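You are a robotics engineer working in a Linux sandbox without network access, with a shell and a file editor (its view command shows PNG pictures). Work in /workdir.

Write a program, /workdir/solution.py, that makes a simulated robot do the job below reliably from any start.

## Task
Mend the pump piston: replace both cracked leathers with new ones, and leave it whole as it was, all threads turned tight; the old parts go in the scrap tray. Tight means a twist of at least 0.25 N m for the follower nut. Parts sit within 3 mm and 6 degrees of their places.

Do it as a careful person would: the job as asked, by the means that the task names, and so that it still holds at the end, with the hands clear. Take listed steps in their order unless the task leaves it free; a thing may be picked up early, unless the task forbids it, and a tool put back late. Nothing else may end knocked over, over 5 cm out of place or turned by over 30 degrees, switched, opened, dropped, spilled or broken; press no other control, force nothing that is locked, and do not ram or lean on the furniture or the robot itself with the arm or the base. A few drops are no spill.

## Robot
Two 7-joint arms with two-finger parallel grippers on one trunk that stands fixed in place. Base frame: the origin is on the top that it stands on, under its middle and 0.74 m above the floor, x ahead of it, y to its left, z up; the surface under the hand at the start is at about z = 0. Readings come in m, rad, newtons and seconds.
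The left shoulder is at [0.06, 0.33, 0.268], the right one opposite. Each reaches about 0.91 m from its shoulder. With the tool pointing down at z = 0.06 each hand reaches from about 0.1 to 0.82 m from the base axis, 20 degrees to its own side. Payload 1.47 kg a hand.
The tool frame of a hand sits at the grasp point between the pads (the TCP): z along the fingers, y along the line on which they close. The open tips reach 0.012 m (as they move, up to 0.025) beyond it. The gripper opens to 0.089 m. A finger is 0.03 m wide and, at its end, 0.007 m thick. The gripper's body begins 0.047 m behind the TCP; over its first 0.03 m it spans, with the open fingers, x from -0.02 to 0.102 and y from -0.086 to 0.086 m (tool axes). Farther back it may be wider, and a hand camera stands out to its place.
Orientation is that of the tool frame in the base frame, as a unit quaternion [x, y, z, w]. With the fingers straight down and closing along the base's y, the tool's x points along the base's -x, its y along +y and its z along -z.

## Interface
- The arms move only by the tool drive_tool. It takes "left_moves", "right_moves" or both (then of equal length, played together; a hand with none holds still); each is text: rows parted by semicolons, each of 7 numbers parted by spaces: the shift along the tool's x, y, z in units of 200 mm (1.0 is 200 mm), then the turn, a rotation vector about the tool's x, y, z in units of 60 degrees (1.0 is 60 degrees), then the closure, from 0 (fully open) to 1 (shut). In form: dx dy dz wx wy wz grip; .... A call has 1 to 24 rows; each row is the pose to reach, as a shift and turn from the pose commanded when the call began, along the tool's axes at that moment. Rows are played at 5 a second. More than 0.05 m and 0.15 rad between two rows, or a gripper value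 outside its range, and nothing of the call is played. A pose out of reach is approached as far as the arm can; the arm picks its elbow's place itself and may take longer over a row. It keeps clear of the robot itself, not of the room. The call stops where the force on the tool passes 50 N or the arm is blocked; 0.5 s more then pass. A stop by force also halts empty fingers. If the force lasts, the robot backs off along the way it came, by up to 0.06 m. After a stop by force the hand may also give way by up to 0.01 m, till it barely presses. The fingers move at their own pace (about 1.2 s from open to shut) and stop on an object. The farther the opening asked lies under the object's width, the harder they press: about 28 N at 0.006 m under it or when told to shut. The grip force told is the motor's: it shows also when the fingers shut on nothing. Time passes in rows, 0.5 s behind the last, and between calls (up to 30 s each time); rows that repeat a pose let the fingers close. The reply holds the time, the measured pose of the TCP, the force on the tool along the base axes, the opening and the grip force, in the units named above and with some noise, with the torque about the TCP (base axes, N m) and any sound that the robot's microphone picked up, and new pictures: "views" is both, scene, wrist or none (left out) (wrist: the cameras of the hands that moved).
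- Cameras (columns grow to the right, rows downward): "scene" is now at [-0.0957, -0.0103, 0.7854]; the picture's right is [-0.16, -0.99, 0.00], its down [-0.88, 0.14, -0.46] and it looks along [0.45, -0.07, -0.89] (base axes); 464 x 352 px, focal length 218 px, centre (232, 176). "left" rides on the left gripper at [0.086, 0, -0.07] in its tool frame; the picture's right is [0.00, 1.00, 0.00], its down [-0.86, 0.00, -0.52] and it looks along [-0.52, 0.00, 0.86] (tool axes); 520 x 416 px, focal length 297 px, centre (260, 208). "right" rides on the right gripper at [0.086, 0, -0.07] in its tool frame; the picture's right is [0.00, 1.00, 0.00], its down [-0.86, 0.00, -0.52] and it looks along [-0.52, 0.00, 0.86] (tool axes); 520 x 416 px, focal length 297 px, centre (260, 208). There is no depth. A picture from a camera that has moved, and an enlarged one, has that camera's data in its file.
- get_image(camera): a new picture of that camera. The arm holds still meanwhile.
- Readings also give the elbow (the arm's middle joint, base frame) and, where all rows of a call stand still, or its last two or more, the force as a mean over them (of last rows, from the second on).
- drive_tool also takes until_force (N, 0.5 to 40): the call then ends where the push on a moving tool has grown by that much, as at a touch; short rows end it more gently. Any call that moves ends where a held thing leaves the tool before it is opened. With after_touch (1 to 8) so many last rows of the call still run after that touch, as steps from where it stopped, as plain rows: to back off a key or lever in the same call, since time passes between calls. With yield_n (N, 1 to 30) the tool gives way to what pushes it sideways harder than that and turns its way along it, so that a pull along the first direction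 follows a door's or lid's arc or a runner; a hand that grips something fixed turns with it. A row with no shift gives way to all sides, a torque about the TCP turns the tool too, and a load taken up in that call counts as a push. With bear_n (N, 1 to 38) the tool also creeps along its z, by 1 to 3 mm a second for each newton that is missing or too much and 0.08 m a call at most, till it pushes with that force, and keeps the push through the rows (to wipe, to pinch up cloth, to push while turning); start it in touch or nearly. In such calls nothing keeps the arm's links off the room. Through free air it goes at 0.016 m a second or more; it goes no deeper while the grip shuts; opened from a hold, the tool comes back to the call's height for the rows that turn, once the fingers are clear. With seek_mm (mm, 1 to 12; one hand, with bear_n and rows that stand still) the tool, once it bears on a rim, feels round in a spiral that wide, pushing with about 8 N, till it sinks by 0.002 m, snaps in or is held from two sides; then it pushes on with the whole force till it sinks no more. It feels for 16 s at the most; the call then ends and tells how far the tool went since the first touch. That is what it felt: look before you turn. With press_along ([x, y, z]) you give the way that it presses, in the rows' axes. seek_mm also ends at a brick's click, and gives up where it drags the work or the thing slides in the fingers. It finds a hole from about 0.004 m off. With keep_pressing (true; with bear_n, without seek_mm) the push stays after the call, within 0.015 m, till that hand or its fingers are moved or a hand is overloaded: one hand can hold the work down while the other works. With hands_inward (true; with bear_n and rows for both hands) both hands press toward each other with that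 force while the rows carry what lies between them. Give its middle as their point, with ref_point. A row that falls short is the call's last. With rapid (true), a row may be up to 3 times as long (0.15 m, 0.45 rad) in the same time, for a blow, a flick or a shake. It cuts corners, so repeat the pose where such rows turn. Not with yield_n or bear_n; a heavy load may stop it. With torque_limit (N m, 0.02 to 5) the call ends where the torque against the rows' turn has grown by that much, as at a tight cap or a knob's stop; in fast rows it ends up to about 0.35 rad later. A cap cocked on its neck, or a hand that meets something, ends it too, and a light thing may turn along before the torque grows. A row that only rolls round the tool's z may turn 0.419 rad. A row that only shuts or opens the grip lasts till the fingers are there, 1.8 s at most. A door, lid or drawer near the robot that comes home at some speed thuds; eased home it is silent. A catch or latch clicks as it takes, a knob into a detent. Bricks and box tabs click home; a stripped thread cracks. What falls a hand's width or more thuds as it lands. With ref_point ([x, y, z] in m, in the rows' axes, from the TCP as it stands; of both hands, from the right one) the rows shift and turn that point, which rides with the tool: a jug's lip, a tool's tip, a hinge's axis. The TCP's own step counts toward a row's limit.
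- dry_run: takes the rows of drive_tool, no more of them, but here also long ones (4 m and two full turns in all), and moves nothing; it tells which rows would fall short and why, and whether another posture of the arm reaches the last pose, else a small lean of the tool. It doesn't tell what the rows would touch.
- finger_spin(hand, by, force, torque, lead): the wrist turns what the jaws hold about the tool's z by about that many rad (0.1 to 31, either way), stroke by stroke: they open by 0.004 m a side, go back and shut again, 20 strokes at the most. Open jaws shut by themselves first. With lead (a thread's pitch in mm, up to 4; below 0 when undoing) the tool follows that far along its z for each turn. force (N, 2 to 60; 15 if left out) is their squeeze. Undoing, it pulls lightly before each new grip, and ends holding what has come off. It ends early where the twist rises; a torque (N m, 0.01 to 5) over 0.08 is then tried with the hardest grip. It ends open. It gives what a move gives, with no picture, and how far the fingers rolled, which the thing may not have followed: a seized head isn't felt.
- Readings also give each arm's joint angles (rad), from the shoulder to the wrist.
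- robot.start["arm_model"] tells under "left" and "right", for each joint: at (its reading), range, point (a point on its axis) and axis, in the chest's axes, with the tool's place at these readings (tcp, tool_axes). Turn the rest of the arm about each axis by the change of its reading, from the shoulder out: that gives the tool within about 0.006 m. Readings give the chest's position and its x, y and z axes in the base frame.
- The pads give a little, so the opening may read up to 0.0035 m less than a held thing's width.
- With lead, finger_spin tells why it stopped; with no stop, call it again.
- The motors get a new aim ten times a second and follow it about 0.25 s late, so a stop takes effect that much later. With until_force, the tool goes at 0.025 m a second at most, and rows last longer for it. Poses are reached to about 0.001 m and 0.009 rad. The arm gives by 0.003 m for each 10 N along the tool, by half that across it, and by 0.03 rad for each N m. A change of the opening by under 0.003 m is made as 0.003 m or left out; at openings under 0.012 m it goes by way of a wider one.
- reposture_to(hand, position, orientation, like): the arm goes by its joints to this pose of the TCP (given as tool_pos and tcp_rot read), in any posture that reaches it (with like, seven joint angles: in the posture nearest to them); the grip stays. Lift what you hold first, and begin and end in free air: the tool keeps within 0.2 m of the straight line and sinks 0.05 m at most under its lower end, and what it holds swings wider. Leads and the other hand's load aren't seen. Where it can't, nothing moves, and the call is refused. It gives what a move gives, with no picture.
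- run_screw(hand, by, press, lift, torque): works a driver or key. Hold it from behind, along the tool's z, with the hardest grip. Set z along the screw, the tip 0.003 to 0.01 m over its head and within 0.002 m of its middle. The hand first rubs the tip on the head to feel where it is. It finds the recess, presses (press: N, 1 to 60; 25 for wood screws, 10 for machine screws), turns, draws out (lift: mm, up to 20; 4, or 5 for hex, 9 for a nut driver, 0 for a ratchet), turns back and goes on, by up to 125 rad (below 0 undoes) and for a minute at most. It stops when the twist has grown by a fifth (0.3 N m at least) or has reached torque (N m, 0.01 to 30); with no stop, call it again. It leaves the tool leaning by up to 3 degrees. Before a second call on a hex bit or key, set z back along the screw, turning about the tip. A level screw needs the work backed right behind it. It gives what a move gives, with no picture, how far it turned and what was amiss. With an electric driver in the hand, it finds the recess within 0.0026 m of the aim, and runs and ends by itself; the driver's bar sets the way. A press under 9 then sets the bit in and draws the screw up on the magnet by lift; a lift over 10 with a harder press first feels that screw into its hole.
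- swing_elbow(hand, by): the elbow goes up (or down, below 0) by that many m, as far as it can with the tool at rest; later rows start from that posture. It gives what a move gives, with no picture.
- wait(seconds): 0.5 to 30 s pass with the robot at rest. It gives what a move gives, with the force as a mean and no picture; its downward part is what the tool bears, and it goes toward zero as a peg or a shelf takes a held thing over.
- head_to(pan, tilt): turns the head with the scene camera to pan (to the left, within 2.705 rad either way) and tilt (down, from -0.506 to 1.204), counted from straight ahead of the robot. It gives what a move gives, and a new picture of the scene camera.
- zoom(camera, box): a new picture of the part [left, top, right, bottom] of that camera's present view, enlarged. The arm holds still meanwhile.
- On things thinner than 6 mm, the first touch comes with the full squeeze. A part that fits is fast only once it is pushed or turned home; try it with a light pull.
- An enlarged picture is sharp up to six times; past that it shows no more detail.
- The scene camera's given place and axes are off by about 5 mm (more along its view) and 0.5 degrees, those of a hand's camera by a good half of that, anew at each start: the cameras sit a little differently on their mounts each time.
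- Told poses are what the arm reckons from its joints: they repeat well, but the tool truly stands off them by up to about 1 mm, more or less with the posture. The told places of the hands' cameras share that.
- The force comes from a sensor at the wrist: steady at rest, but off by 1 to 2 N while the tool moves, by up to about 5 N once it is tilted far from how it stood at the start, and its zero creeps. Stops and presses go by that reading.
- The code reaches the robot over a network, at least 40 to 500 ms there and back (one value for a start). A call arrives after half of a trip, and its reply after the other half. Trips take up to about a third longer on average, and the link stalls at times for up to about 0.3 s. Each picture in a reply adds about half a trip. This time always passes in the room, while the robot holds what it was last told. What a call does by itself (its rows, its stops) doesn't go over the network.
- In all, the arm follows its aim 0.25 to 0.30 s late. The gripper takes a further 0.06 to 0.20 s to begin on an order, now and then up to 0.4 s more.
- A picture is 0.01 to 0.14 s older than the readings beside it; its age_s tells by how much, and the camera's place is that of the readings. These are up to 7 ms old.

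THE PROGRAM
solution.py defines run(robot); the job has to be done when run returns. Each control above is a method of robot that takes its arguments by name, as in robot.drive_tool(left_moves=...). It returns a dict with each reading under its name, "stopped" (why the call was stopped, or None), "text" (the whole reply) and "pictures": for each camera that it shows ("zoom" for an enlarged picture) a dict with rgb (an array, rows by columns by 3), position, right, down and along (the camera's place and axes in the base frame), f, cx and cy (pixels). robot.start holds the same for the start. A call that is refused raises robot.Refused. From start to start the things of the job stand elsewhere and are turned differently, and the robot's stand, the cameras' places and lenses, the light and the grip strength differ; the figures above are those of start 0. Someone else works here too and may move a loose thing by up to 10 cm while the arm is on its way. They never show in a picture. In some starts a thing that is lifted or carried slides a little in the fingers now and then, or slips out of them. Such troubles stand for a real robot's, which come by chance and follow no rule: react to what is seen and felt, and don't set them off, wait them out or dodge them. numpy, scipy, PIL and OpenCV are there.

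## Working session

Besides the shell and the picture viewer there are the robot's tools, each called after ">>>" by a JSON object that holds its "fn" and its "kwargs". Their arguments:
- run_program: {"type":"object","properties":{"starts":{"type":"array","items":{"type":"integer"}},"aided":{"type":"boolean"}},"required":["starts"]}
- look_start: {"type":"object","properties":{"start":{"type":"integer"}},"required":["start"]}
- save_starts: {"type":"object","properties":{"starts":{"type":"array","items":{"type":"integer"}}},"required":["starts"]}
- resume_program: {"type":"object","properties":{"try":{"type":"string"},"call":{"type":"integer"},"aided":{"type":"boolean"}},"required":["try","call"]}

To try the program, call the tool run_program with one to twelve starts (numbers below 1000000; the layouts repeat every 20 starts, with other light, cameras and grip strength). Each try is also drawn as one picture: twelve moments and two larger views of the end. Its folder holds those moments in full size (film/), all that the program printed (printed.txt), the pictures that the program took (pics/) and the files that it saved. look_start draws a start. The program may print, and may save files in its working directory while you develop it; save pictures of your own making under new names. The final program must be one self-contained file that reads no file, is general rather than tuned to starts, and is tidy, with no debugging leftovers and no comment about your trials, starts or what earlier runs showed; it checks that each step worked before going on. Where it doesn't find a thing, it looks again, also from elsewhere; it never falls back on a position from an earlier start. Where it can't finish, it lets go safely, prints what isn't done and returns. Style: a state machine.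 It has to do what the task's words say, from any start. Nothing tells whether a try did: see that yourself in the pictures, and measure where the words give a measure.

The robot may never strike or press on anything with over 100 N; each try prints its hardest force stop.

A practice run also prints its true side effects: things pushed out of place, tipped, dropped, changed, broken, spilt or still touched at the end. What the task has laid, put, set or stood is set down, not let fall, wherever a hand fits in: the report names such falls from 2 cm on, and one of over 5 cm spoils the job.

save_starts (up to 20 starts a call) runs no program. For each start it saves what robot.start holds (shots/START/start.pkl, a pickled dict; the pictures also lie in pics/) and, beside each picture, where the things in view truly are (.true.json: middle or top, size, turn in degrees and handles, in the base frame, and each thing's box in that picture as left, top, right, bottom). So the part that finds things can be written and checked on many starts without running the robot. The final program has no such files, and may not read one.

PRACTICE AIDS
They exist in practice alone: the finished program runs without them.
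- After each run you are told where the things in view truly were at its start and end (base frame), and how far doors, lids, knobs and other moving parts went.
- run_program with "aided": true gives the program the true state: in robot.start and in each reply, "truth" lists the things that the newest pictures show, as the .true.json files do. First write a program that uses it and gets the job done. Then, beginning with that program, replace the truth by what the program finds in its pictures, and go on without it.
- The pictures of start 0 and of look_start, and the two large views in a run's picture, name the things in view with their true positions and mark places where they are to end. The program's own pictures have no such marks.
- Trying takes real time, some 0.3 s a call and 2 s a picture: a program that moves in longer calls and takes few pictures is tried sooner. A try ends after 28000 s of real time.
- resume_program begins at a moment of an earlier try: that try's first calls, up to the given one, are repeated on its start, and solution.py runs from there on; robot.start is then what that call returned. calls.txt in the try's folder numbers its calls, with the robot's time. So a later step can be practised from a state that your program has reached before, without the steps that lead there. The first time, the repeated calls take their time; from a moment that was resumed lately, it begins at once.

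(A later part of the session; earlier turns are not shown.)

```bash
cd /workdir && wc -l src/*.py && cat src/f_job.py
```

```text
   62 src/a_head.py
  299 src/b_vision.py
   97 src/c_find.py
  302 src/d_arm.py
  272 src/e_bench.py
  652 src/f_job.py
 1684 total


# ------------------------------------------------------------------ the job

APPROACH = 0.07         # from this height over its goal the hand goes straight down
LEEWAY = 6 * MM         # a goal has to be in reach this far to each side
MOST_STEPS, MOST_REPEATS = 200, 8           # the job is given up after so many states, or the same trouble so often


class Job:
    """The state machine. Each state does one step and checks it; what is known picks the next."""

    def __init__(self, robot):
        self.robot = robot
        self.arms = [Arm(robot, 'right'), Arm(robot, 'left')]
        self.arm = self.holder = None               # the arm that works on the piston, the arm that holds a part
        self.home_yaw = 0.0
        self.bench = Bench()
        self.held_top = self.held_axis = None       # the held part in the tool frame
        self.crooked = False                        # it cannot be made out how that part lies
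        self.calibrated = self.tight = self.inspected = False

    def run(self):
        state, troubles = self.survey, Counter()
        for _ in range(MOST_STEPS):
            try:
                state = state() or self.next_state()
            except (Trouble, self.robot.Refused) as trouble:
                print(f'{state.__name__}: {trouble}')
                state = self.regroup if isinstance(trouble, OutOfReach) else self.recover
                troubles[str(trouble)] += 1
            if state is None or MOST_REPEATS in troubles.values():
                break
        self.finish()

    def next_state(self):
        bench = self.bench
        if self.arm is None:
            return self.survey
        if not self.calibrated:
            return self.calibrate
        if bench.held:
            if bench.held.scrap:
                return self.scrap
            if bench.held.shape is UPTURNED and self.held_well():
                return self.turn_over
            return self.thread_on if bench.stripped and self.holder is self.arm and self.held_well() else self.lay_aside
        if bench.lost():
            return self.search
        if self.wanted():
            return self.fetch
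        if not bench.stripped:
            return self.unscrew if bench.stack[-1] is bench.nut else self.pull_off
        if not self.tight:
            return self.tighten
        return None if self.inspected else self.inspect

    def wanted(self):
        """The loose part that has to be picked up next, if any."""
        bench = self.bench
        for part in bench.old:
            if part not in bench.stack and part not in bench.scrapped:
                return part
        return bench.mended[len(bench.stack)] if bench.stripped and len(bench.stack) < len(SEATS) else None

    # ---- ways for the hand

    def route(self, arm, goal, *then):
        """A clear way up, across and down to goal that the arm can follow, and on to the poses after it."""
        points = hand_points(arm.gap)
        start = arm.pose
        hub = np.array([0.3, (start.position[1] + goal.position[1]) / 2, 0.0])
        for detour in (False, True):
            for height in TRAVEL_HEIGHTS:
                level = max(height, goal.position[2])
                across = [Pose(hub + level * UP, goal.turn)] * detour + [goal.at_height(level)]
                route = [start.at_height(max(level, start.position[2])), *across]
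                swept = arm.sweep(route[0], route[1:], 0.025)
                if self.bench.clearance(np.concatenate([pose.to_base(points) for pose in swept])) > 0.025:
                    if arm.can_follow([*route, goal, *then]):
                        return [*route, goal]
                    break
        return None

    def follow(self, arm, route):
        """Go along a route; far from the work, where things may stand that are not known, by touch."""
        for pose in route:
            if not arm.pose.is_near(pose, 3 * MM, 0.02):
                far = self.bench.plate and np.linalg.norm(pose.position[:2] - self.bench.stud[:2]) > 0.5
                arm.move(pose, **{'until_force': 15} if far else {})
                self.check_hold()

    def travel(self, arm, goal):
        self.make_way_for(arm)
        route = self.route(arm, goal)
        if route is None:
            raise OutOfReach('no way leads there')
        self.follow(arm, route)

    def make_way_for(self, arm):
        for other in self.arms:
            if other is not arm:
                other.park()
        if arm and (arm.parked or abs(arm.joints[2]) > 0.9) and not self.bench.held:
            arm.straighten()

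    def options(self, arm, poses, gap, apart_from=None):
        """Of the poses (as lopsidedness, yaw, lean, pose), those at which the hand has room, the handiest first."""
        points, options = hand_points(gap), []
        for lopsided, yaw, lean, pose in poses:
            hand = pose.to_base(points)
            room = min(self.bench.clearance(hand + rise * UP, apart_from) for rise in (0.0, APPROACH))
            wrist = abs(arm.wrist_at(pose))
            if room > 4 * MM and hand[:, 2].min() > 0 and wrist < 2.8:
                cost = 0.3 * abs(wrap(yaw - self.home_yaw)) + 10 * lopsided + 120 * max(0.0, 0.022 - room) \
                    + 2 * max(0.0, wrist - 2.2) + 3 * sum(pose.is_near(goal, 0.25, 0.4) for goal in arm.missed)
                options.append((cost, yaw, lean, pose))
        return sorted(options, key=lambda option: option[0])

    def plan(self, arm, options):
        """The first option that the arm can reach: its yaw, its lean and the way to above it."""
        for _, yaw, lean, pose in options:
            square = [Pose(pose.position + LEEWAY * np.array([x, y, -0.7]), pose.turn)
                      for x, y in ((1, 1), (1, -1), (-1, -1), (-1, 1))]
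            route = self.route(arm, pose.raised(APPROACH), *square, pose, pose.at_height(TRAVEL_HEIGHTS[0]))
            if route:
                return yaw, lean, route
        return None

    def carrying(self, top, yaw, lean=0.0):
        """The pose at which the held part has its top face there, level but for the lean."""
        turn = pointing_down(yaw)
        turn = tilt_onto(turn.apply(self.held_axis), UP) * turn * Rotation.from_euler('y', lean)
        return Pose(top - turn.apply(self.held_top), turn).raised(self.bench.held.shape.radius * abs(np.sin(lean)))

    def resting(self, spot, yaw, lean):
        """The pose at which the held part touches down on a spot, or the finger tips where they stand out under it."""
        part = self.bench.held
        pose = self.carrying(spot + part.shape.height * UP, yaw, lean)
        return pose.raised(max(0.0, spot[2] + 0.5 * MM - pose.to_base(finger_points(part.width))[:, 2].min()))

    def placings(self, spot, yaws):
        """The ways to set the held part down on a spot."""
        return ((abs(lean), yaw, lean, self.resting(spot, yaw, lean)) for lean in LEANS[:3] for yaw in yaws)

    def over_piston(self, z):
        return Pose(self.bench.on_axis(z), pointing_down(self.home_yaw))

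    # ---- holding

    def grip(self, arm, part):
        arm.shut()
        if abs(arm.gap - part.width) > 4 * MM:
            if part in self.bench.stack:
                self.bench.lose(part, part.top)
            elif part is not self.bench.held:
                part.doubt()
            raise Trouble(f'the fingers did not close on the {part.name}')
        self.take_hold(arm, part)

    def take_hold(self, arm, part):
        top, axis = part.face_for(arm.pose.turn)
        self.bench.held, self.holder, self.crooked = part, arm, False
        self.held_top = arm.pose.to_tool(top) * [1, 0, 1]
        self.held_axis = unit(arm.pose.turn.inv().apply(axis) * [1, 0, 1])
        arm.closure = 1.0

    def has_dropped(self):
        return self.bench.held and self.holder.gap < self.bench.held.width - 8 * MM

    def check_hold(self):
        if self.has_dropped():
            raise Trouble(f'the {self.bench.held.name} has left the fingers')

    def measure_held(self):
        """See how the part lies in the fingers."""
        arm, part = self.holder, self.bench.held
        view = arm.look_closely(arm.pose.to_base(self.held_top - 6 * MM * self.held_axis))
        top, axis = arm.pose.to_base(self.held_top), arm.pose.turn.apply(self.held_axis)
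        shapes = part.shapes if part.fallen else [part.shape]
        x, y, z = arm.pose.turn.as_matrix().T
        for reach in (1, 3):
            freedoms = [shift(x, reach * 5 * MM), shift(y, MM), shift(z, reach * 4 * MM, 1.3 * MM),
                        tilt(y, reach * 0.15)]
            fits = {shape: fit_ring(view, self.bench.round_stud(shape, top), top, axis, freedoms) for shape in shapes}
            shape, fit = max(fits.items(), key=lambda item: item[1].support)
            self.crooked = fit.support < 0.42
            if not self.crooked:
                part.shape = shape
                self.held_top, self.held_axis = arm.pose.to_tool(fit.top), arm.pose.turn.inv().apply(fit.axis)
                return
        arm.shut()
        self.check_hold()

    def held_well(self):
        part = self.bench.held
        depth = tip_length(part.width) - self.held_top[2]
        return not self.crooked and self.held_axis[2] < -np.cos(0.12) and abs(self.held_top[0]) < 7 * MM \
            and abs(depth - part.grip_depth) < 5.5 * MM

    def let_go(self):
        arm, part = self.holder, self.bench.held
        part.stand_at(arm.pose.to_base(self.held_top))
        arm.open_to(arm.gap + 9 * MM)
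        self.bench.held = None

    def set_down(self, spot, yaw, lean):
        """Lower the held part till it stands on that spot, let go and draw back."""
        arm, part = self.holder, self.bench.held
        self.follow(arm, [self.resting(spot, yaw, lean).raised(0.045)])
        self.measure_held()
        goal = self.resting(spot, yaw, lean)
        stopped = arm.glide(goal.raised(8 * MM), 5 * MM, until_force=4) \
            or arm.glide(goal.raised(-12 * MM), 2 * MM, until_force=2)
        self.check_hold()
        if not stopped or arm.pose.position[2] - goal.position[2] > (0.03 if self.crooked else 7 * MM):
            raise Trouble(f'the {part.name} did not come to rest where it should')
        self.let_go()
        if self.crooked:
            self.bench.lose(part, spot)
            raise Trouble(f'the {part.name} lay crooked in the fingers and has to be taken anew')
        part.top[2] = spot[2] + part.shape.height
        arm.move(arm.pose.raised(APPROACH), 0.015)

    # ---- looking

    def head_views(self, around):
        """The head's picture and enlarged parts of it, each with the means to enlarge a spot."""
        self.make_way_for(None)
        head = View(self.robot.head_to(pan=0.0, tilt=1.1)['pictures']['scene']).balance(around)

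        def enlarge(point, half=0.05):
            view = View(self.robot.zoom(camera='scene', box=head.box_round(point, half))['pictures']['zoom'])
            view.colour -= head.table
            return view

        yield head, enlarge
        for side in (0, 0.25, -0.25):
            yield enlarge(np.array([around[0], around[1] + side, 0.03]), 0.27), enlarge

    def hand_views(self, around):
        """A hand's pictures from above one place after another, each with the means to enlarge a spot."""
        for ahead, side in ((0, 0), (-0.12, 0.12), (0.12, -0.12), (-0.12, -0.2), (0, 0.25), (0, -0.45), (0, 0.45)):
            place = np.array([max(around[0] + ahead, 0.18), around[1] + side, 0.36])
            arm = self.arms[int(place[1] > 0.3)]
            self.make_way_for(arm)
            route = self.route(arm, Pose(place, pointing_down(arm.outward * np.pi / 2, 0.5)))
            if route:
                self.follow(arm, route)
                arm.open_to(FULL_GAP)
                yield arm.look(), partial(arm.look_closely, half=0.05)

    def views(self, around):
        return (view for view, _ in itertools.chain(self.head_views(around), self.hand_views(around)))

    def find_loose(self, part, view, enlarge, around, reach):
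        bench = self.bench
        if not part.fallen and bench.find_level(view, part, around, reach):
            return True
        return any(bench.find_tumbled(enlarge(place), part, place, needed)
                   for place, needed in bench.likely_places(view, part, around, reach))

    def sight_loose(self, arm, part):
        """Look at a loose part. Returns how far it lies from where it was thought to be, or its rim does."""
        before, axis = part.centre, part.axis
        if not arm.lens.shows(arm.pose.to_tool(before)):
            return 0.0
        if not self.find_loose(part, arm.look(), arm.look_closely, before, 0.14):
            part.doubt()
            raise Trouble(f'the {part.name} is not where it was')
        return max(np.linalg.norm(part.centre - before), part.shape.radius * np.linalg.norm(np.cross(part.axis, axis)))

    def sight_on_piston(self, part, z, reach):
        """Look for a part on the stud near that height, and measure how high it stands."""
        top = self.bench.on_axis(z)
        view = self.arm.look_closely(top)
        fit = fit_ring(view, self.bench.round_stud(part.shape, top), top, UP, [*sliding(MM), shift(UP, reach)])
        off = fit.top - top
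        if not is_sure(fit, part.tint, 0.47) or np.hypot(off[0], off[1]) > 3 * MM or abs(off[2]) > reach + MM:
            return False
        part.stand_at(self.bench.on_axis(fit.top[2]))
        return True

    def sight_nut(self):
        nut = self.bench.nut
        if not self.sight_on_piston(nut, nut.top[2], 0.012):
            self.bench.lose(nut, nut.top)
            raise Trouble('the nut is not seen on the piston')

    # ---- states: getting ready

    def survey(self):
        """Find the leaflet, the piston, the tray and the new leathers, and choose the arm."""
        bench, middle = self.bench, np.array([0.27, 0.0, 0.0])
        for view in self.views(middle):
            if not bench.leaflet:
                bench.find_leaflet(view)
            if not bench.tray:
                bench.find_tray(view)
            if not view.shows_parts:
                continue
            if not bench.plate:
                bench.find_piston(view)
            for part in bench.new:
                if bench.plate and part.missing:
                    bench.find_level(view, part, bench.stud, 0.55)
            if bench.leaflet and bench.tray and bench.plate and not bench.lost():
                break
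        else:
            raise Trouble('the leaflet, the piston, the tray or a new leather is not found')
        for arm, turn in itertools.product(self.arms, (1.6, 2.2, 1.0)):
            self.make_way_for(arm)
            self.home_yaw = arm.outward * turn
            if self.route(arm, self.over_piston(TRAVEL_HEIGHTS[0]), self.over_piston(0.11)):
                self.arm = arm
< truncated lines 324-340 >
...2 if sightings else 0.02), shift(UP, 6 * MM, 2 * MM)]
            fit = fit_ring(view, NUT_ON_STUD, nut, UP, freedoms)
            if fit.support < 0.6:
                self.arm = bench.plate = None
                raise Trouble('the nut is not seen on the piston')
            nut = nut if sightings else fit.top
            sightings.append((view.position, view.axes, view.axes @ (fit.top - view.position)))

        def misfit(unknowns):
            error, top = unknowns[:6], np.append(unknowns[6:], SEATS[-1])
            seen = [position + local @ axes for *told, local in sightings for position, axes in [remount(*told, error)]]
            return np.array([*(seen - top).ravel() / (0.25 * MM), *error[:3] / (4 * MM), *error[3:] / 0.006])

        solution = least_squares(misfit, np.append(np.zeros(6), nut[:2]), x_scale=MM)
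        if np.abs(solution.fun).max() > 5:
            raise Trouble('the looks at the nut disagree')
        arm.mount_error = solution.x[:6]
        bench.place_piston(*solution.x[6:], bench.plate.yaw)
        self.calibrated = True

    # ---- states: taking the piston apart

    def reach_round(self, part):
        """Bring the open fingers down round a part on the piston."""
        arm = self.arm
        goal = part.gripping(self.home_yaw)
        if np.linalg.norm(goal.position - arm.pose.position) < 0.012 and arm.gap > part.width + 6 * MM:
            arm.open_to(part.width + 0.016)
            arm.move(goal)
        else:
            self.travel(arm, self.over_piston(0.195))
            arm.open_to(part.width + 0.016)
            arm.move(goal, 5 * MM, until_force=5)
        arm.settle(goal)

    def unscrew(self):
        """Turn the nut off its thread and lift it."""
        arm, nut = self.arm, self.bench.nut
        for _ in range(5):
            self.reach_round(nut)
            if 'come off' in arm.spin(by=-31, force=30, lead=-1.4):
                break
            self.sight_nut()
        else:
            raise Trouble('the nut does not come off')
        nut.top = arm.pose.to_base([0, 0, tip_length(nut.width) - nut.grip_depth])
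        self.take_hold(arm, nut)
        self.lift_off()

    def pull_off(self):
        """Lift the top leather or the spacer off the stud."""
        part = self.bench.stack[-1]
        self.reach_round(part)
        self.grip(self.arm, part)
        self.lift_off()

    def lift_off(self):
        arm, part = self.arm, self.bench.stack.pop()
        rise = STUD_TOP + 6 * MM + part.shape.height - part.top[2]
        arm.move(arm.pose.raised(max(rise, 5 * MM)), 5 * MM, until_force=15)
        self.check_hold()
        arm.move(arm.pose.at_height(TRAVEL_HEIGHTS[0]), 0.02)
        self.measure_held()

    def free_spots(self):
        """Places on the table near the piston with room for the held part and the hand, the handiest first."""
        bench, part, spots = self.bench, self.bench.held, []
        for radius, angle in itertools.product((0.13, 0.16, 0.19, 0.22), YAWS):
            spot = bench.on_axis(0.0) + radius * np.array([np.cos(angle), np.sin(angle), 0.0])
            room, robot_room = bench.clearance(spot[None]), room_to_robot(spot)
            if room > 0.05 and robot_room > 0.14 and spot[0] > 0.1 and not bench.floor_at(spot):
                options = self.options(self.holder, self.placings(spot, YAWS[::3]), part.width + 0.016)
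                if options:
                    cost = options[0][0] + 4 * radius + 20 * max(0.0, 0.085 - room) + 10 * max(0.0, 0.22 - robot_room)
                    spots.append((cost, spot, options))
        return [entry[1:] for entry in sorted(spots, key=lambda entry: entry[0])]

    def lay_aside(self):
        """Set the held part down on a bare spot: to keep it for later, or to take it anew."""
        arm, part = self.holder, self.bench.held
        covered = []
        for spot, options in self.free_spots()[:20]:
            plan = all(np.linalg.norm(spot - other) > 0.05 for other in covered) and self.plan(arm, options[:3])
            if plan:
                yaw, lean, route = plan
                self.follow(arm, route[:-1])
                if is_bare(arm.look(), spot):
                    self.set_down(spot, yaw, lean)
                    self.sight_loose(arm, part)
                    return
                covered.append(spot)
        raise OutOfReach(f'there is no free spot for the {part.name}')

    def scrap(self):
        """Set a cracked leather down in the free half of the tray."""
        bench, arm, part = self.bench, self.holder, self.bench.held
        for _ in range(4):
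            before = bench.tray
            slots = [before.to_base([way * 0.036, 0, TRAY_FLOOR]) for way in (1, -1)]
            spot = max(slots, key=lambda slot: bench.clearance(slot[None] + 0.04 * UP)
                       - 0.01 * np.linalg.norm(slot - bench.stud))
            plan = self.plan(arm, self.options(arm, self.placings(spot, YAWS), part.width + 9 * MM))
            if plan is None:
                if arm is not self.arm or not self.held_well():
                    return self.lay_aside
                raise OutOfReach('the tray is out of reach')
            yaw, lean, route = plan
            self.follow(arm, route[:-1])
            if not bench.find_tray(arm.look()):
                self.search_tray()
            elif np.linalg.norm(bench.tray.to_own(spot) - before.to_own(spot)) < 5 * MM:
                break
        else:
            raise Trouble('the tray does not stay in its place')
        self.set_down(spot, yaw, lean)
        bench.scrapped.append(part)
        if not bench.is_in_tray(arm.look(), part):
            bench.lose(part, part.top)

    def search_tray(self):
        if not any(self.bench.find_tray(view) for view in self.views(self.bench.tray.to_base(np.zeros(3)))):
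            raise Trouble('the tray is not found')

    # ---- states: building it up

    def hover_over(self, arm, part):
        """Bring the open hand over a loose part. Returns the yaw and lean to take it with, or None if out of reach."""
        gap = part.width + 0.014
        self.make_way_for(arm)
        for _ in range(4):
            plan = self.plan(arm, self.options(arm, part.grips(), gap, part))
            if plan is None and arm.pose.position[2] < FREE_AIR:        # the present posture may be the obstacle
                arm.straighten()
                plan = self.plan(arm, self.options(arm, part.grips(), gap, part))
            if plan is None:
                return None
            yaw, lean, route = plan
            self.follow(arm, route[:-1])
            arm.open_to(gap)
            shape = part.shape
            if self.sight_loose(arm, part) < LEEWAY and part.shape is shape:
                return yaw, lean
        raise Trouble(f'the {part.name} does not stay in its place')

    def fetch(self):
        """Pick a loose part up, looking at it again on the way down."""
        part = self.wanted()
        for arm in sorted(self.arms, key=lambda each: each.distance_to(part.top) - 0.45 * (each is self.arm)):
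            grip = self.hover_over(arm, part)
            if grip:
                break
        else:
            part.doubt()
            raise OutOfReach(f'no hand reaches the {part.name}')
        gently = {'step': 5 * MM, 'until_force': 4}
        for height in (APPROACH, 0.0):
            arm.move(part.gripping(*grip).raised(height), **gently if part.fallen or not height else {})
            if (height or not part.fallen) and self.sight_loose(arm, part) > 5 * MM:
                raise Trouble(f'the {part.name} has moved')
        arm.settle(part.gripping(*grip), 0.6 * MM)
        self.grip(arm, part)
        arm.move(arm.pose.raised(0.04), 0.01, **{'until_force': 15} if part.fallen else {})
        self.measure_held()

    def turn_over(self):
        """Hand a leather that lies cup up to the other hand, which takes it from the opposite side."""
        giver, part = self.holder, self.bench.held
        taker = next(arm for arm in self.arms if arm is not giver)
        level = pointing_down(giver.outward * np.pi / 2, np.pi / 2)
        giver.straighten()
        self.follow(giver, [Pose(np.array([0.30, 0.02 * giver.outward, 0.42]), level)])
        self.measure_held()
        if self.crooked:
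            return
        part.top, part.axis = giver.pose.to_base(self.held_top), giver.pose.turn.apply(self.held_axis)
        across = unit(np.cross(giver.pose.turn.apply([0, 1, 0]), part.axis))
        turn = Rotation.from_matrix(np.transpose([np.cross(across, part.axis), across, part.axis]))
        if turn.apply([1, 0, 0])[0] < 0:
            turn = turn * Rotation.from_euler('z', np.pi)
        beyond = part.shape.height - part.grip_depth + tip_length(part.width)
        taking = Pose(part.top - beyond * part.axis, turn)
        taker.open_to(part.width + 0.016)
        taker.straighten()
        try:
            taker.move(Pose(taking.to_base([0, 0, -0.08]), turn))
            taker.move(taking, 4 * MM, until_force=4)
            taker.settle(taking, 0.6 * MM)
            part.turn_over()
            self.grip(taker, part)
            giver.open_to(FULL_GAP)
        finally:
            if self.holder is giver:
                part.shape = UPTURNED
                taker.open_to(FULL_GAP)
            for arm in (taker, giver):
                arm.glide(Pose(arm.pose.to_base([0, 0, -0.05]), arm.pose.turn), 0.01)
        giver.park()
        taker.straighten()
        self.measure_held()

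    def slide_down(self, seat):
        """Lower the held part along the stud, feeling for the way if it sticks. Returns whether it is seen there."""
        arm = self.arm

        def height():
            return arm.pose.to_base(self.held_top)[2] - seat

        stopped = arm.glide(arm.pose.raised(-height()), 2.25 * MM, until_force=12)
        self.check_hold()
        if stopped and height() > 2 * MM:
            arm.drive([arm.pose] * 4, bear_n=8, seek_mm=3)
        self.measure_held()
        return not self.crooked and abs(height()) < 2.5 * MM

    def thread_on(self):
        """Slide the held part down the stud onto its seat."""
        bench, arm, part = self.bench, self.arm, self.bench.held
        self.travel(arm, self.carrying(bench.on_axis(STUD_TOP + part.shape.height + 0.012), self.home_yaw))
        self.measure_held()
        if not self.held_well():
            return
        seat = bench.next_seat(part)
        mouth = STUD_TOP + part.shape.inner[-1][1] + 2.5 * MM
        start = self.carrying(bench.on_axis(mouth), self.home_yaw)
        arm.move(start, 5 * MM, until_force=6)
        arm.settle(start)
        if not any(self.slide_down(seat) for _ in range(2)):
            raise Trouble(f'the {part.name} does not go down onto its seat')
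        self.let_go()
        part.stand_at(bench.on_axis(part.top[2]))
        if part is not bench.nut:
            arm.move(arm.pose.at_height(0.2), 0.015)
            if not self.sight_on_piston(part, seat, 6 * MM):
                bench.lose(part, part.top)
                raise Trouble(f'the {part.name} is not seen on its seat')
        bench.stack.append(part)

    def tighten(self):
        """Run the nut down its thread till the twist is there, and see that it sits on the leather."""
        arm, nut = self.arm, self.bench.nut
        for _ in range(5):
            self.reach_round(nut)
            stopped = arm.spin(by=31, force=30, lead=1.5, torque=TIGHTEN_TO)
            self.sight_nut()
            if 'torque asked for' in stopped:
                if abs(nut.top[2] - SEATS[-1]) > 1.5 * MM:
                    print('The nut binds above its seat and is set on anew.')
                    return self.unscrew
                self.tight = True
                return None
        raise Trouble('the nut does not get tight')

    def inspect(self):
        """A last look with the hands clear: the cracked leathers have to lie in the tray."""
        bench = self.bench
        self.arm.draw_back()
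        around = bench.tray.to_base(np.zeros(3))
        view = next((view for view in self.views(around) if view.shows_parts and bench.find_tray(view)), None)
        if view is None:
            raise Trouble('the tray is not found')
        for part in bench.old:
            if not bench.is_in_tray(view, part):
                bench.lose(part, part.top)
        self.inspected = not bench.lost()

    # ---- states: when something has gone wrong

    def recover(self):
        """Get the hands clear, and note a part that has left the fingers."""
        bench = self.bench
        if bench.held:
            self.holder.shut()
        if self.has_dropped():
            bench.lose(bench.held, self.holder.pose.position)
        for arm in self.arms:
            if not arm.parked:
                if not (bench.held and arm is self.holder):
                    arm.open_to(max(arm.gap + 6 * MM, 0.06))
                arm.draw_back()

    def regroup(self):
        """Get the hands clear and start again from upright postures."""
        self.recover()
        for arm in self.arms:
            if not arm.parked:
                arm.straighten()

    def search(self):
        """Find a part that has fallen or has been moved: round the stud, perched on its top, or on the table."""
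        bench, part = self.bench, self.bench.lost()
        around = part.top
        if part.fallen and len(bench.stack) < len(SEATS) and np.linalg.norm(around[:2] - bench.stud[:2]) < 0.06:
            self.travel(self.arm, self.over_piston(0.2))
            if self.sight_on_piston(part, bench.next_seat(part), 6 * MM):
                bench.stack.append(part)
                return None if part is bench.nut else self.pull_off
            if bench.find_tumbled(self.arm.look_closely(bench.stud, 0.05), part, bench.stud, 0.55):
                return None
        near, wide = self.hand_views(around), self.head_views(around)
        for view, enlarge in itertools.chain(itertools.islice(near, 1), wide, near):
            if view.shows_parts and self.find_loose(part, view, enlarge, view.aim, 0.45):
                return None
        raise Trouble(f'the {part.name} is not found')

    def finish(self):
        """Set down what is still in hand, take the hands away and say how things stand."""
        bench = self.bench
        if bench.held:
            self.holder.glide(self.holder.pose.at_height(0.0), 5 * MM, until_force=4)
            self.let_go()
        for arm in self.arms:
            arm.draw_back()
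        self.make_way_for(None)
        undone = [f'the {part.name} is not in the scrap tray' for part in bench.old if part not in bench.scrapped]
        undone += [f'the {part.name} is not on the piston' for part in bench.mended if part not in bench.stack]
        undone += ['the nut is not turned tight'] * (not self.tight)
        print('Not done: ' + '; '.join(undone) + '.' if undone else 'The piston is mended and the nut is tight.')


def run(robot):
    Job(robot).run()
```

```bash
cd /workdir && cat src/a_head.py src/b_vision.py
```

```text
"""Mend the pump piston.

The follower nut comes off, the two cracked leathers go to the scrap tray, the stack is
built up again (leather, spacer, leather, nut) and the nut is turned tight.
Lengths are in m and angles in rad, in the base frame unless said otherwise.
"""
import itertools
from collections import Counter
from dataclasses import dataclass, field, replace
from functools import partial

import cv2
import numpy as np
from scipy.ndimage import map_coordinates
from scipy.optimize import least_squares
from scipy.spatial.transform import Rotation

UP = np.array([0.0, 0.0, 1.0])
MM = 0.001


# ------------------------------------------------------------------ the things of the job

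@dataclass(frozen=True)
class Shape:
    """A ring, told by its rims as (radius, depth under the top face), from the top down."""
    outer: tuple
    inner: tuple
    bands: tuple = ()           # further outer rims, which show only from the side
    post: float = 0.0           # how far the stud stands out of its hole

    @property
    def radius(self):
        return max(radius for radius, _ in self.outer)

    @property
    def height(self):
        return self.outer[-1][1]


def shape_in_mm(*lists_of_rims):
    return Shape(*(tuple((r * MM, d * MM) for r, d in rims) for rims in lists_of_rims))


LEATHER = shape_in_mm([(22.7, 0), (25.4, 16)], [(10.3, 0), (10.3, 4)])
UPTURNED = shape_in_mm([(25.4, 0), (22.7, 16)], [(22.9, 0), (20.5, 12), (10.3, 12), (10.3, 16)])   # a leather, cup up
SPACER = shape_in_mm([(19.9, 0), (21.5, 1.6), (21.0, 27)], [(10.4, 0), (10.4, 27)], [(21.2, 9), (21.2, 18)])
NUT = shape_in_mm([(20.1, 0), (20.8, 16)], [(10.25, 0), (10.25, 16)])
NUT_ON_STUD = shape_in_mm([(20.1, 0)], [(10.25, 0), (8.4, 4), (6.0, 4)])

STUD_RADIUS, STUD_TOP = 0.0099, 0.147
SEATS = (0.104, 0.131, 0.135, 0.151)    # top faces on the piston: leather, spacer, leather, nut
TRAY_FLOOR = 0.004
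TIGHTEN_TO = 0.40                       # N m, safely over the 0.25 that is asked for


class Trouble(Exception):
    """A step did not work as it should."""


class OutOfReach(Trouble):
    """An arm cannot get somewhere from the posture that it is in."""


# ------------------------------------------------------------------ seeing

class View:
    """A picture and its camera. Colours are log brightness, log red/green and log green/blue."""

    def __init__(self, picture, position=None):
        self.logs = np.log(np.asarray(picture['rgb'], np.float32)[..., :3] + 12)
        red, green, blue = np.moveaxis(self.logs, 2, 0)
        self.colour = np.dstack([self.logs.mean(2), red - green, green - blue])
        self.position = np.array(picture['position'] if position is None else position, float)
        self.axes = np.array([picture['right'], picture['down'], picture['along']], float)
        self.f = picture['f']
        self.middle = np.array([picture['cx'], picture['cy']]) - 0.5
        self.size = np.array(self.logs.shape[1::-1])
        self.fingers = []       # the corners of each finger, in a hand's picture

    def project(self, points):
        local = (np.asarray(points) - self.position) @ self.axes.T
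        return self.middle + self.f * local[..., :2] / np.maximum(local[..., 2:], 0.01)

    def shows(self, points):
        pixels = self.project(points)
        return np.all((pixels >= 0) & (pixels <= self.size - 1), axis=-1)

    @property
    def aim(self):
        """The point of the table top in the middle of the picture."""
        ray = np.append((self.size / 2 - self.middle) / self.f, 1) @ self.axes
        return self.position - ray * self.position[2] / min(ray[2], -0.2)

    @property
    def shows_parts(self):
        """Whether it is fine enough for that."""
        return self.scale_at(self.aim) > 400

    def scale_at(self, point):
        """Pixels to the metre at that point."""
        return self.f / max((point - self.position) @ self.axes[2], 0.03)

    def box_round(self, point, half):
        """The part of the picture that shows so much to each side of a point."""
        reach = np.clip(half * self.scale_at(point) / self.size[1], 0.09, 0.5) * self.size
        middle = np.clip(self.project(point), reach, self.size - reach)
        return [int(round(edge)) for edge in (*(middle - reach), *(middle + reach))]

    def sample(self, image, points):
        """The image's values at these points; zero where the picture does not reach."""
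        column, row = np.moveaxis(np.rint(self.project(points)).astype(int), -1, 0)
        inside = (column >= 0) & (column < self.size[0]) & (row >= 0) & (row < self.size[1])
        values = image[row * inside, column * inside]
        return values * (inside if image.ndim == 2 else inside[..., None])

    def flatten(self, image, xs, ys, z):
        """The image as it lies on the level plane at height z, x along the rows."""
        pixels = self.project(np.stack(np.broadcast_arrays(xs[:, None], ys[None, :], z), -1)).astype(np.float32)
        return cv2.remap(image, pixels[..., 0], pixels[..., 1], cv2.INTER_LINEAR, borderMode=cv2.BORDER_REPLICATE)

    def mask_without(self, *bodies):
        """One all over the picture, but zero at its border and on these bodies, each given by its corners."""
        mask = np.pad(np.ones(self.size[::-1] - 2, np.float32), 1)
        for corners in bodies:
            cv2.fillConvexPoly(mask, cv2.convexHull(np.rint(self.project(corners)).astype(np.int32)), 0)
        return mask

    def balance(self, around):
        """Count colours from that of the table top round this place."""
        steps = np.linspace(-0.2, 0.2, 41)
        flat, shown = (self.flatten(image, around[0] + steps, around[1] + steps, 0.0)
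                       for image in (self.colour, self.mask_without()))
        pool = flat[shown > 0] if shown.sum() > 50 else self.colour.reshape(-1, 3)
        bright, brightest = np.percentile(pool[:, 0], (60, 90))
        cast = np.median(pool[pool[:, 0] >= bright, 1])
        plain = (pool[:, 0] > brightest - 0.7) & (np.abs(pool[:, 1] - cast) < 0.17)
        self.table = np.median(pool[plain] if plain.any() else pool, axis=0)
        self.colour = self.colour - self.table
        return self


def ramp(value, zero, one):
    return np.clip((value - zero) / (one - zero), 0, 1)


def orange(colour):
    return ramp(colour[..., 1], 0.12, 0.24) * ramp(colour[..., 2], 0.05, 0.15) \
        * ramp(colour[..., 2] - colour[..., 1], 0.22, 0.10)


def brass(colour):
    return ramp(colour[..., 2], 0.15, 0.30) * ramp(colour[..., 2] - colour[..., 1], 0.0, 0.15)


def grey(colour):
    return ramp(colour[..., 1], 0.16, 0.08) * ramp(colour[..., 1], -0.22, -0.14) * ramp(colour[..., 2], 0.12, 0.02)


def green(colour):
    return ramp(colour[..., 1], -0.08, -0.17)


def dark(colour):
    return ramp(colour[..., 0], -0.3, -0.6) * grey(colour) * (1 - green(colour))


def paleness(colour):
    """Higher by about one on paper than on what lies round it; the print on the paper is closed over."""
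    return 4 * cv2.morphologyEx(colour[..., 0] - colour[..., 1] - colour[..., 2], cv2.MORPH_CLOSE, np.ones((9, 9)))


def unlike_table(colour):
    return np.maximum(ramp(np.abs(colour[..., 1:]).sum(-1), 0.04, 0.10), ramp(colour[..., 0], -0.6, -0.9))


def edge_field(image, blur):
    """Strength and way of the edges, as the cosine and sine of twice the gradient's angle."""
    smooth = cv2.GaussianBlur(image, (0, 0), blur)
    along_x, along_y = (cv2.Sobel(smooth, cv2.CV_32F, *order) for order in ((1, 0), (0, 1)))
    xx, yy, xy = (along_x ** 2).sum(2), (along_y ** 2).sum(2), (along_x * along_y).sum(2)
    power = xx + yy
    return np.dstack([xx - yy, 2 * xy]) / (power + 6 * np.median(power) + 1e-4)[..., None]


def visible_rims(shape, eye):
    """Points of a ring's rims that are seen from eye, and points a little farther round."""
    points, onward = [], []
    away = np.hypot(eye[0], eye[1])
    for rims, side in ((shape.outer + shape.bands * bool(eye[2] < 0.6 * away), 1), (shape.inner, -1)):
        for radius, depth in rims:
            angle = np.linspace(0, 2 * np.pi, int(24 + 2000 * radius), endpoint=False)
            ring, beside = (np.stack(np.broadcast_arrays(radius * np.cos(a), radius * np.sin(a), -depth), -1)
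                            for a in (angle, angle + 0.01))
            sight = (eye - ring)[:, :2] / max(eye[2] + depth, 1e-6)     # sideways for each metre that it rises
            outward = (sight * ring[:, :2]).sum(1) / radius
            seen = np.ones(len(ring), bool)
            for other, level in rims:
                if level < depth:
                    seen &= side * (np.linalg.norm(ring[:, :2] + sight * (depth - level), axis=1) - other) > 0.6 * MM
                    seen &= (side < 0) | (outward > 0) | (radius + outward * (depth - level) > other)
            for rise in np.linspace(0, shape.post, 12 * int(shape.post > 0)):
                seen &= np.linalg.norm(ring[:, :2] + sight * (depth + rise), axis=1) > STUD_RADIUS
            points.append(ring[seen])
            onward.append(beside[seen])
    if eye[2] < 0.9 * away:             # from the side its flanks show as two lines
        depth = np.arange(2 * MM, shape.height, MM)
        radius = np.interp(depth, *np.transpose(shape.outer)[::-1])
        for way in (1, -1):
            angle = np.arctan2(eye[1], eye[0]) + way * np.arccos(min(shape.radius / away, 1))
            points.append(np.stack([radius * np.cos(angle), radius * np.sin(angle), -depth], -1))
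            onward.append(points[-1] - 0.2 * MM * UP)
    return np.concatenate(points), np.concatenate(onward)


def unit(vector):
    return vector / np.maximum(np.linalg.norm(vector, axis=-1, keepdims=True), 1e-12)


def tilt_onto(start, end):
    """The least turn that takes one direction to another."""
    hinge = np.cross(start, end)
    if np.linalg.norm(hinge) < 1e-9:
        hinge = np.cross(start, [0.6, 0.8, 0.0])
    return Rotation.from_rotvec(unit(hinge) * np.arccos(np.clip(np.dot(start, end), -1, 1)))


@dataclass
class Fit:
    shape: Shape
    top: np.ndarray
    axis: np.ndarray
    support: float
    colour: np.ndarray


def fit_ring(view, shape, top, axis, freedoms):
    """Fit a ring's rims to a picture.

    top is the middle of its top face and axis stands out of that face. Each freedom is
    (shift, turn, reach, step): a way in which the ring may lie off, and how far to search.
    """
    frame = tilt_onto(UP, axis)
    shifts, turns = (np.array([freedom[k] for freedom in freedoms], float) for k in (0, 1))
    scale = view.scale_at(top)

    def pose(amounts):
        return top + amounts @ shifts, Rotation.from_rotvec(amounts @ turns) * frame

    def rims_at(amounts):
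        origin, turn = pose(amounts)
        return visible_rims(shape, turn.inv().apply(view.position - origin))

    def pixels(amounts, points):
        origin, turn = pose(amounts)
        return view.project(origin[..., None, :] + points @ np.swapaxes(turn.as_matrix(), -1, -2))

    def across(amounts, rims):
        spots = pixels(amounts, rims[0])
        return spots, unit(pixels(amounts, rims[1]) - spots)[..., ::-1] * [1, -1]

    def agreement(edges, amounts, rims):
        spots, normal = across(amounts, rims)
        column, row = np.moveaxis(np.clip(np.rint(spots), 0, view.size - 1).astype(int), -1, 0)
        found = edges[row, column]
        return found[..., 0] * (normal[..., 0] ** 2 - normal[..., 1] ** 2) \
            + found[..., 1] * 2 * normal[..., 0] * normal[..., 1]

    coarse = edge_field(view.logs, max(0.8, 0.45 * MM * scale))
    grid = np.array(list(itertools.product(*(np.arange(-round(reach / step), round(reach / step) + 1) * step
                                             for _, _, reach, step in freedoms))))
    rims = rims_at(np.zeros(len(freedoms)))
    scores = np.concatenate([agreement(coarse, batch, rims).mean(-1)
                             for batch in np.array_split(grid, 1 + len(grid) // 1500)])
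    amounts = grid[np.argmax(scores)]

    blur = max(0.7, 0.14 * MM * scale)
    smooth = np.moveaxis(cv2.GaussianBlur(view.logs, (0, 0), blur), 2, 0)
    steps = np.array([freedom[3] for freedom in freedoms])
    for window in np.maximum(np.array([1.2, 0.8, 0.5, 0.35]) * MM * scale, 1.5):
        rims = rims_at(amounts)
        spots, normal = across(amounts, rims)
        offsets = np.linspace(-window, window, 25)
        line = spots[:, None] + offsets[None, :, None] * normal[:, None]
        rise = sum((map_coordinates(channel, (line + 0.7 * normal[:, None]).T[::-1], order=1, mode='nearest')
                    - map_coordinates(channel, (line - 0.7 * normal[:, None]).T[::-1], order=1, mode='nearest')) ** 2
                   for channel in smooth).T ** 0.5
        peak = np.argmax(rise, axis=1)
        strength = rise.max(1)
        weight = np.sqrt(strength / (strength + 0.05)) * (peak > 0) * (peak < len(offsets) - 1)
        edge = spots + offsets[peak, None] * normal
        before = amounts

        def misfit(change):
            gaps = ((pixels(before + change * steps, rims[0]) - edge) * normal).sum(1)
            return np.concatenate([weight * gaps / (0.25 * window), 0.3 * change])

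        amounts = before + steps * least_squares(misfit, np.zeros(len(steps)), loss='cauchy', diff_step=None).x

    origin, turn = pose(amounts)
    support = agreement(edge_field(view.logs, 0.75 + 0.22 * MM * scale), amounts, rims_at(amounts)).mean()
    angle = np.linspace(0, 2 * np.pi, 60)
    face = origin + turn.apply(0.74 * shape.outer[0][0] * np.stack([np.cos(angle), np.sin(angle), 0 * angle], -1))
    return Fit(shape, origin, turn.apply(UP), float(support), view.sample(view.colour, face))


def shift(way, reach, step=MM):
    return way, (0, 0, 0), reach, step


def tilt(hinge, reach, step=0.06):
    return (0, 0, 0), hinge, reach, step


def sliding(reach):
    return [shift((1, 0, 0), reach), shift((0, 1, 0), reach)]


def fit_tumbled(view, shapes, centre, tinted):
    """Fit a ring that may lie in any way, with its centre within about 0.02 m of the line of sight to that point.

    tinted is an image of how like the ring each pixel is; the fit's support counts how well the ring stands out in it.
    """
    scale, spot = view.scale_at(centre), view.project(centre)
    shrink = min(1.0, 1 / (MM * scale))
    logs, tinted = (cv2.resize(image.astype(np.float32), None, fx=shrink, fy=shrink, interpolation=cv2.INTER_AREA)
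                    for image in (view.logs, tinted))
    signs = np.dstack([edge_field(logs, 0.8), 0.5 * tinted])
    signs = cv2.getRectSubPix(signs, (121, 121), tuple((spot + 0.5) * shrink - 0.5))

    def pattern(shape, top, axis, half):
        """Weights for the signs: the way of the ring's edges, and its outline against the band round it."""
        turn = tilt_onto(UP, axis)
        points, onward = ((view.project(top + turn.apply(rim)) - spot) * shrink + half
                          for rim in visible_rims(shape, turn.inv().apply(view.position - top)))
        cells = np.clip(np.rint(points), 0, 2 * half).astype(np.int32)
        twice = 2 * np.arctan2(*(onward - points).T[::-1])
        edges = np.zeros((2 * half + 1, 2 * half + 1, 2), np.float32)
        edges[cells[:, 1], cells[:, 0]] = -np.stack([np.cos(twice), np.sin(twice)], -1)
        inside = cv2.fillConvexPoly(np.zeros_like(edges[..., 0]), cv2.convexHull(cells), 1)
        band = cv2.dilate(inside, np.ones((11, 11))) - inside
        return np.dstack([edges / np.square(edges).sum(), inside / inside.sum() - band / band.sum()])

    facing, guesses = tilt_onto(UP, unit(view.position - centre)), []
    for shape, k in itertools.product(shapes, range(400)):
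        slope, bearing = np.arccos(1 - (k + 0.5) / 400), 2.39996 * k        # an even spread over half a sphere
        axis = facing.apply([np.sin(slope) * np.cos(bearing), np.sin(slope) * np.sin(bearing), np.cos(slope)])
        top = centre + shape.height / 2 * axis
        _, score, _, best = cv2.minMaxLoc(cv2.matchTemplate(signs, pattern(shape, top, axis, 38), cv2.TM_CCORR))
        guesses.append((score, shape, top + (np.array(best) - 22) / (shrink * scale) @ view.axes[:2], axis))
    fits = []
    for _, shape, top, axis in sorted(guesses, key=lambda guess: -guess[0]):
        if len(fits) < 5 and all(fit.shape is not shape or fit.axis @ axis < 0.96 for fit in fits):
            hinges = tilt_onto(UP, axis).as_matrix().T[:2]
            depth = 0.01 * np.linalg.norm(top - view.position)
            fit = fit_ring(view, shape, top, axis, [*(shift(way, MM) for way in view.axes[:2]),
                                                    shift(unit(top - view.position), 2 * depth, depth),
                                                    *(tilt(hinge, 0.06) for hinge in hinges)])
            standing_out = (pattern(shape, fit.top, fit.axis, 60) * signs).sum() / 1.5
            fits.append(replace(fit, support=0.5 * fit.support + standing_out))
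    return max(fits, key=lambda fit: fit.support)
```

```bash
cd /workdir && sed -n 315,362p src/f_job.py; cat src/c_find.py
```

```text
                self.arm = arm
                return
        raise OutOfReach('no arm reaches the piston')

    def calibrate(self):
        """Look at the nut from several sides to learn where the stud stands and how the hand's camera sits."""
        bench, arm = self.bench, self.arm
        arm.open_to(FULL_GAP)
        nut, sightings = bench.on_axis(SEATS[-1]), []
        for z, yaw in ((0.27, 0.0), (0.19, 1.5), (0.19, -1.5), (0.19, 0.0)):
            goal = Pose(np.array([nut[0], nut[1], z]), pointing_down(self.home_yaw + yaw))
            if not sightings:
                self.travel(arm, goal)
                arm.look()
            elif arm.can_follow([goal]):
                arm.move(goal)
            view = arm.look_closely(nut, 0.045)
            freedoms = [*sliding(0.012 if sightings else 0.02), shift(UP, 6 * MM, 2 * MM)]
            fit = fit_ring(view, NUT_ON_STUD, nut, UP, freedoms)
            if fit.support < 0.6:
                self.arm = bench.plate = None
                raise Trouble('the nut is not seen on the piston')
            nut = nut if sightings else fit.top
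            sightings.append((view.position, view.axes, view.axes @ (fit.top - view.position)))

        def misfit(unknowns):
            error, top = unknowns[:6], np.append(unknowns[6:], SEATS[-1])
            seen = [position + local @ axes for *told, local in sightings for position, axes in [remount(*told, error)]]
            return np.array([*(seen - top).ravel() / (0.25 * MM), *error[:3] / (4 * MM), *error[3:] / 0.006])

        solution = least_squares(misfit, np.append(np.zeros(6), nut[:2]), x_scale=MM)
        if np.abs(solution.fun).max() > 5:
            raise Trouble('the looks at the nut disagree')
        arm.mount_error = solution.x[:6]
        bench.place_piston(*solution.x[6:], bench.plate.yaw)
        self.calibrated = True

    # ---- states: taking the piston apart

    def reach_round(self, part):
        """Bring the open fingers down round a part on the piston."""
        arm = self.arm
        goal = part.gripping(self.home_yaw)
        if np.linalg.norm(goal.position - arm.pose.position) < 0.012 and arm.gap > part.width + 6 * MM:
            arm.open_to(part.width + 0.016)
            arm.move(goal)
        else:
            self.travel(arm, self.over_piston(0.195))


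class Overhead:
    """A picture as it lies on a level plane, for a search round one place."""
    CELL = 1.5 * MM
    ROW, COLUMN = np.mgrid[-28:29, -28:29] * CELL
    DISTANCE = np.hypot(ROW, COLUMN)

    def __init__(self, view, z, around, reach, mask):
        steps = np.arange(-reach - 0.03, reach + 0.03, self.CELL)
        self.xs, self.ys, self.z = around[0] + steps, around[1] + steps, z
        self.within = np.hypot(steps[:, None], steps[None, :]) <= reach
        self.view, self.flatten = view, partial(view.flatten, xs=self.xs, ys=self.ys, z=z)
        self.shown = self.flatten(mask)

    def mean_over(self, image, mask, factor=1.0):
        weights = mask * factor / mask.sum()
        return cv2.filter2D((image * self.shown).astype(np.float32), -1, weights.astype(np.float32))

    def mean_between(self, image, inner, outer):
        return self.mean_over(image, (self.DISTANCE >= inner) & (self.DISTANCE < outer))

    def peaks(self, score, least, count):
        score, places = score * self.within, []
        while len(places) < count and score.max() > least:
            i, j = np.unravel_index(np.argmax(score), score.shape)
            places.append(np.array([self.xs[i], self.ys[j], self.z]))
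            score[max(i - 16, 0):i + 17, max(j - 16, 0):j + 17] = 0
        return places

    def rings(self, shape, tint):
        """Likely places of a level ring whose top face lies in the plane, the best first."""
        edges, twice = edge_field(self.flatten(self.view.logs), 0.8), 2 * np.arctan2(self.ROW, self.COLUMN)
        hole, face = shape.inner[0][0], shape.outer[0][0]
        roundness = 0
        for radius in (hole, (face + shape.radius) / 2):
            rim = np.exp(-((self.DISTANCE - radius) / self.CELL) ** 2)
            roundness += self.mean_over(edges[..., 0], rim, np.cos(twice))
            roundness += self.mean_over(edges[..., 1], rim, np.sin(twice))
        tinted = self.mean_between(tint(self.flatten(self.view.colour)), 0.0122, face - 2 * MM)
        return self.peaks(np.maximum(roundness, 0) / 2 * tinted, 0.12, 6)

    def patches(self, image):
        """Places where the image is high over about a part's size, the clearest first."""
        flat = self.flatten(image)
        return self.peaks(self.mean_between(flat, 0, 0.021) - self.mean_between(flat, 0.030, 0.042), 0.25, 30)


@dataclass
class Placing:
    """Where a thing stands on the table, and how well a picture bears that out."""
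    x: float
    y: float
    yaw: float
    score: float = 1.0

    def to_base(self, points):
        return Rotation.from_euler('z', self.yaw).apply(points) + [self.x, self.y, 0]

    def to_own(self, points):
        return Rotation.from_euler('z', -self.yaw).apply(np.asarray(points) - [self.x, self.y, 0])


def fit_outline(view, image, outline, start, reach, swing, step):
    """Place a flat quadrilateral so that the image is high just inside it and low just outside."""
    corners = np.array(outline, float)
    sides = np.roll(corners, -1, 0) - corners
    inward = unit(np.roll(sides, -1, 0))
    along = np.linspace(0.1, 0.9, 9)[:, None, None]
    lever = np.abs(corners[:, :2]).max()
    best = start
    while True:
        inside, outside = ((corners + along * sides + way * 0.8 * step * inward).reshape(-1, 3) for way in (1, -1))
        spread = np.arange(-round(reach / step), round(reach / step) + 1) * step
        places = np.stack(np.meshgrid(best.x + spread, best.y + spread, [0.0]), -1).reshape(-1, 1, 3)
        tried = []
        for yaw in best.yaw + np.linspace(-swing, swing, 2 * int(np.ceil(swing * lever / step)) + 1):
            turn = Rotation.from_euler('z', yaw)
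            within, without = places + turn.apply(inside), places + turn.apply(outside)
            steps = np.clip(view.sample(image, within) - view.sample(image, without), -1, 1)
            scores = (steps * view.shows(within) * view.shows(without)).mean(1)
            tried.append(Placing(*places[np.argmax(scores), 0, :2], yaw, scores.max()))
        best = max(tried, key=lambda placing: placing.score)
        if step < 2.5 * MM or step * view.scale_at(best.to_base(corners).mean(0)) < 2.0:
            return best
        reach, swing, step = 1.5 * step, 1.5 * step / lever, step / 2


def level_outline(length, width, z):
    return [(a * length / 2, b * width / 2, z) for a, b in ((-1, -1), (1, -1), (1, 1), (-1, 1))]


TRAY_RIM = level_outline(0.160, 0.110, 0.028)
PLATE_TOP = level_outline(0.140, 0.080, 0.010)
ROBOT_FEET = ((0.0, 0.0), (0.06, 0.33), (0.06, -0.33))
TRUNK = list(itertools.product((-0.15, 0.05), (-0.045, 0.045), (0.0, 0.3)))
LEAFLET_SHEET = [(0, -0.21, 0), (0.134, -0.21, 0.265), (0.134, 0.21, 0.265), (0, 0.21, 0)]
```

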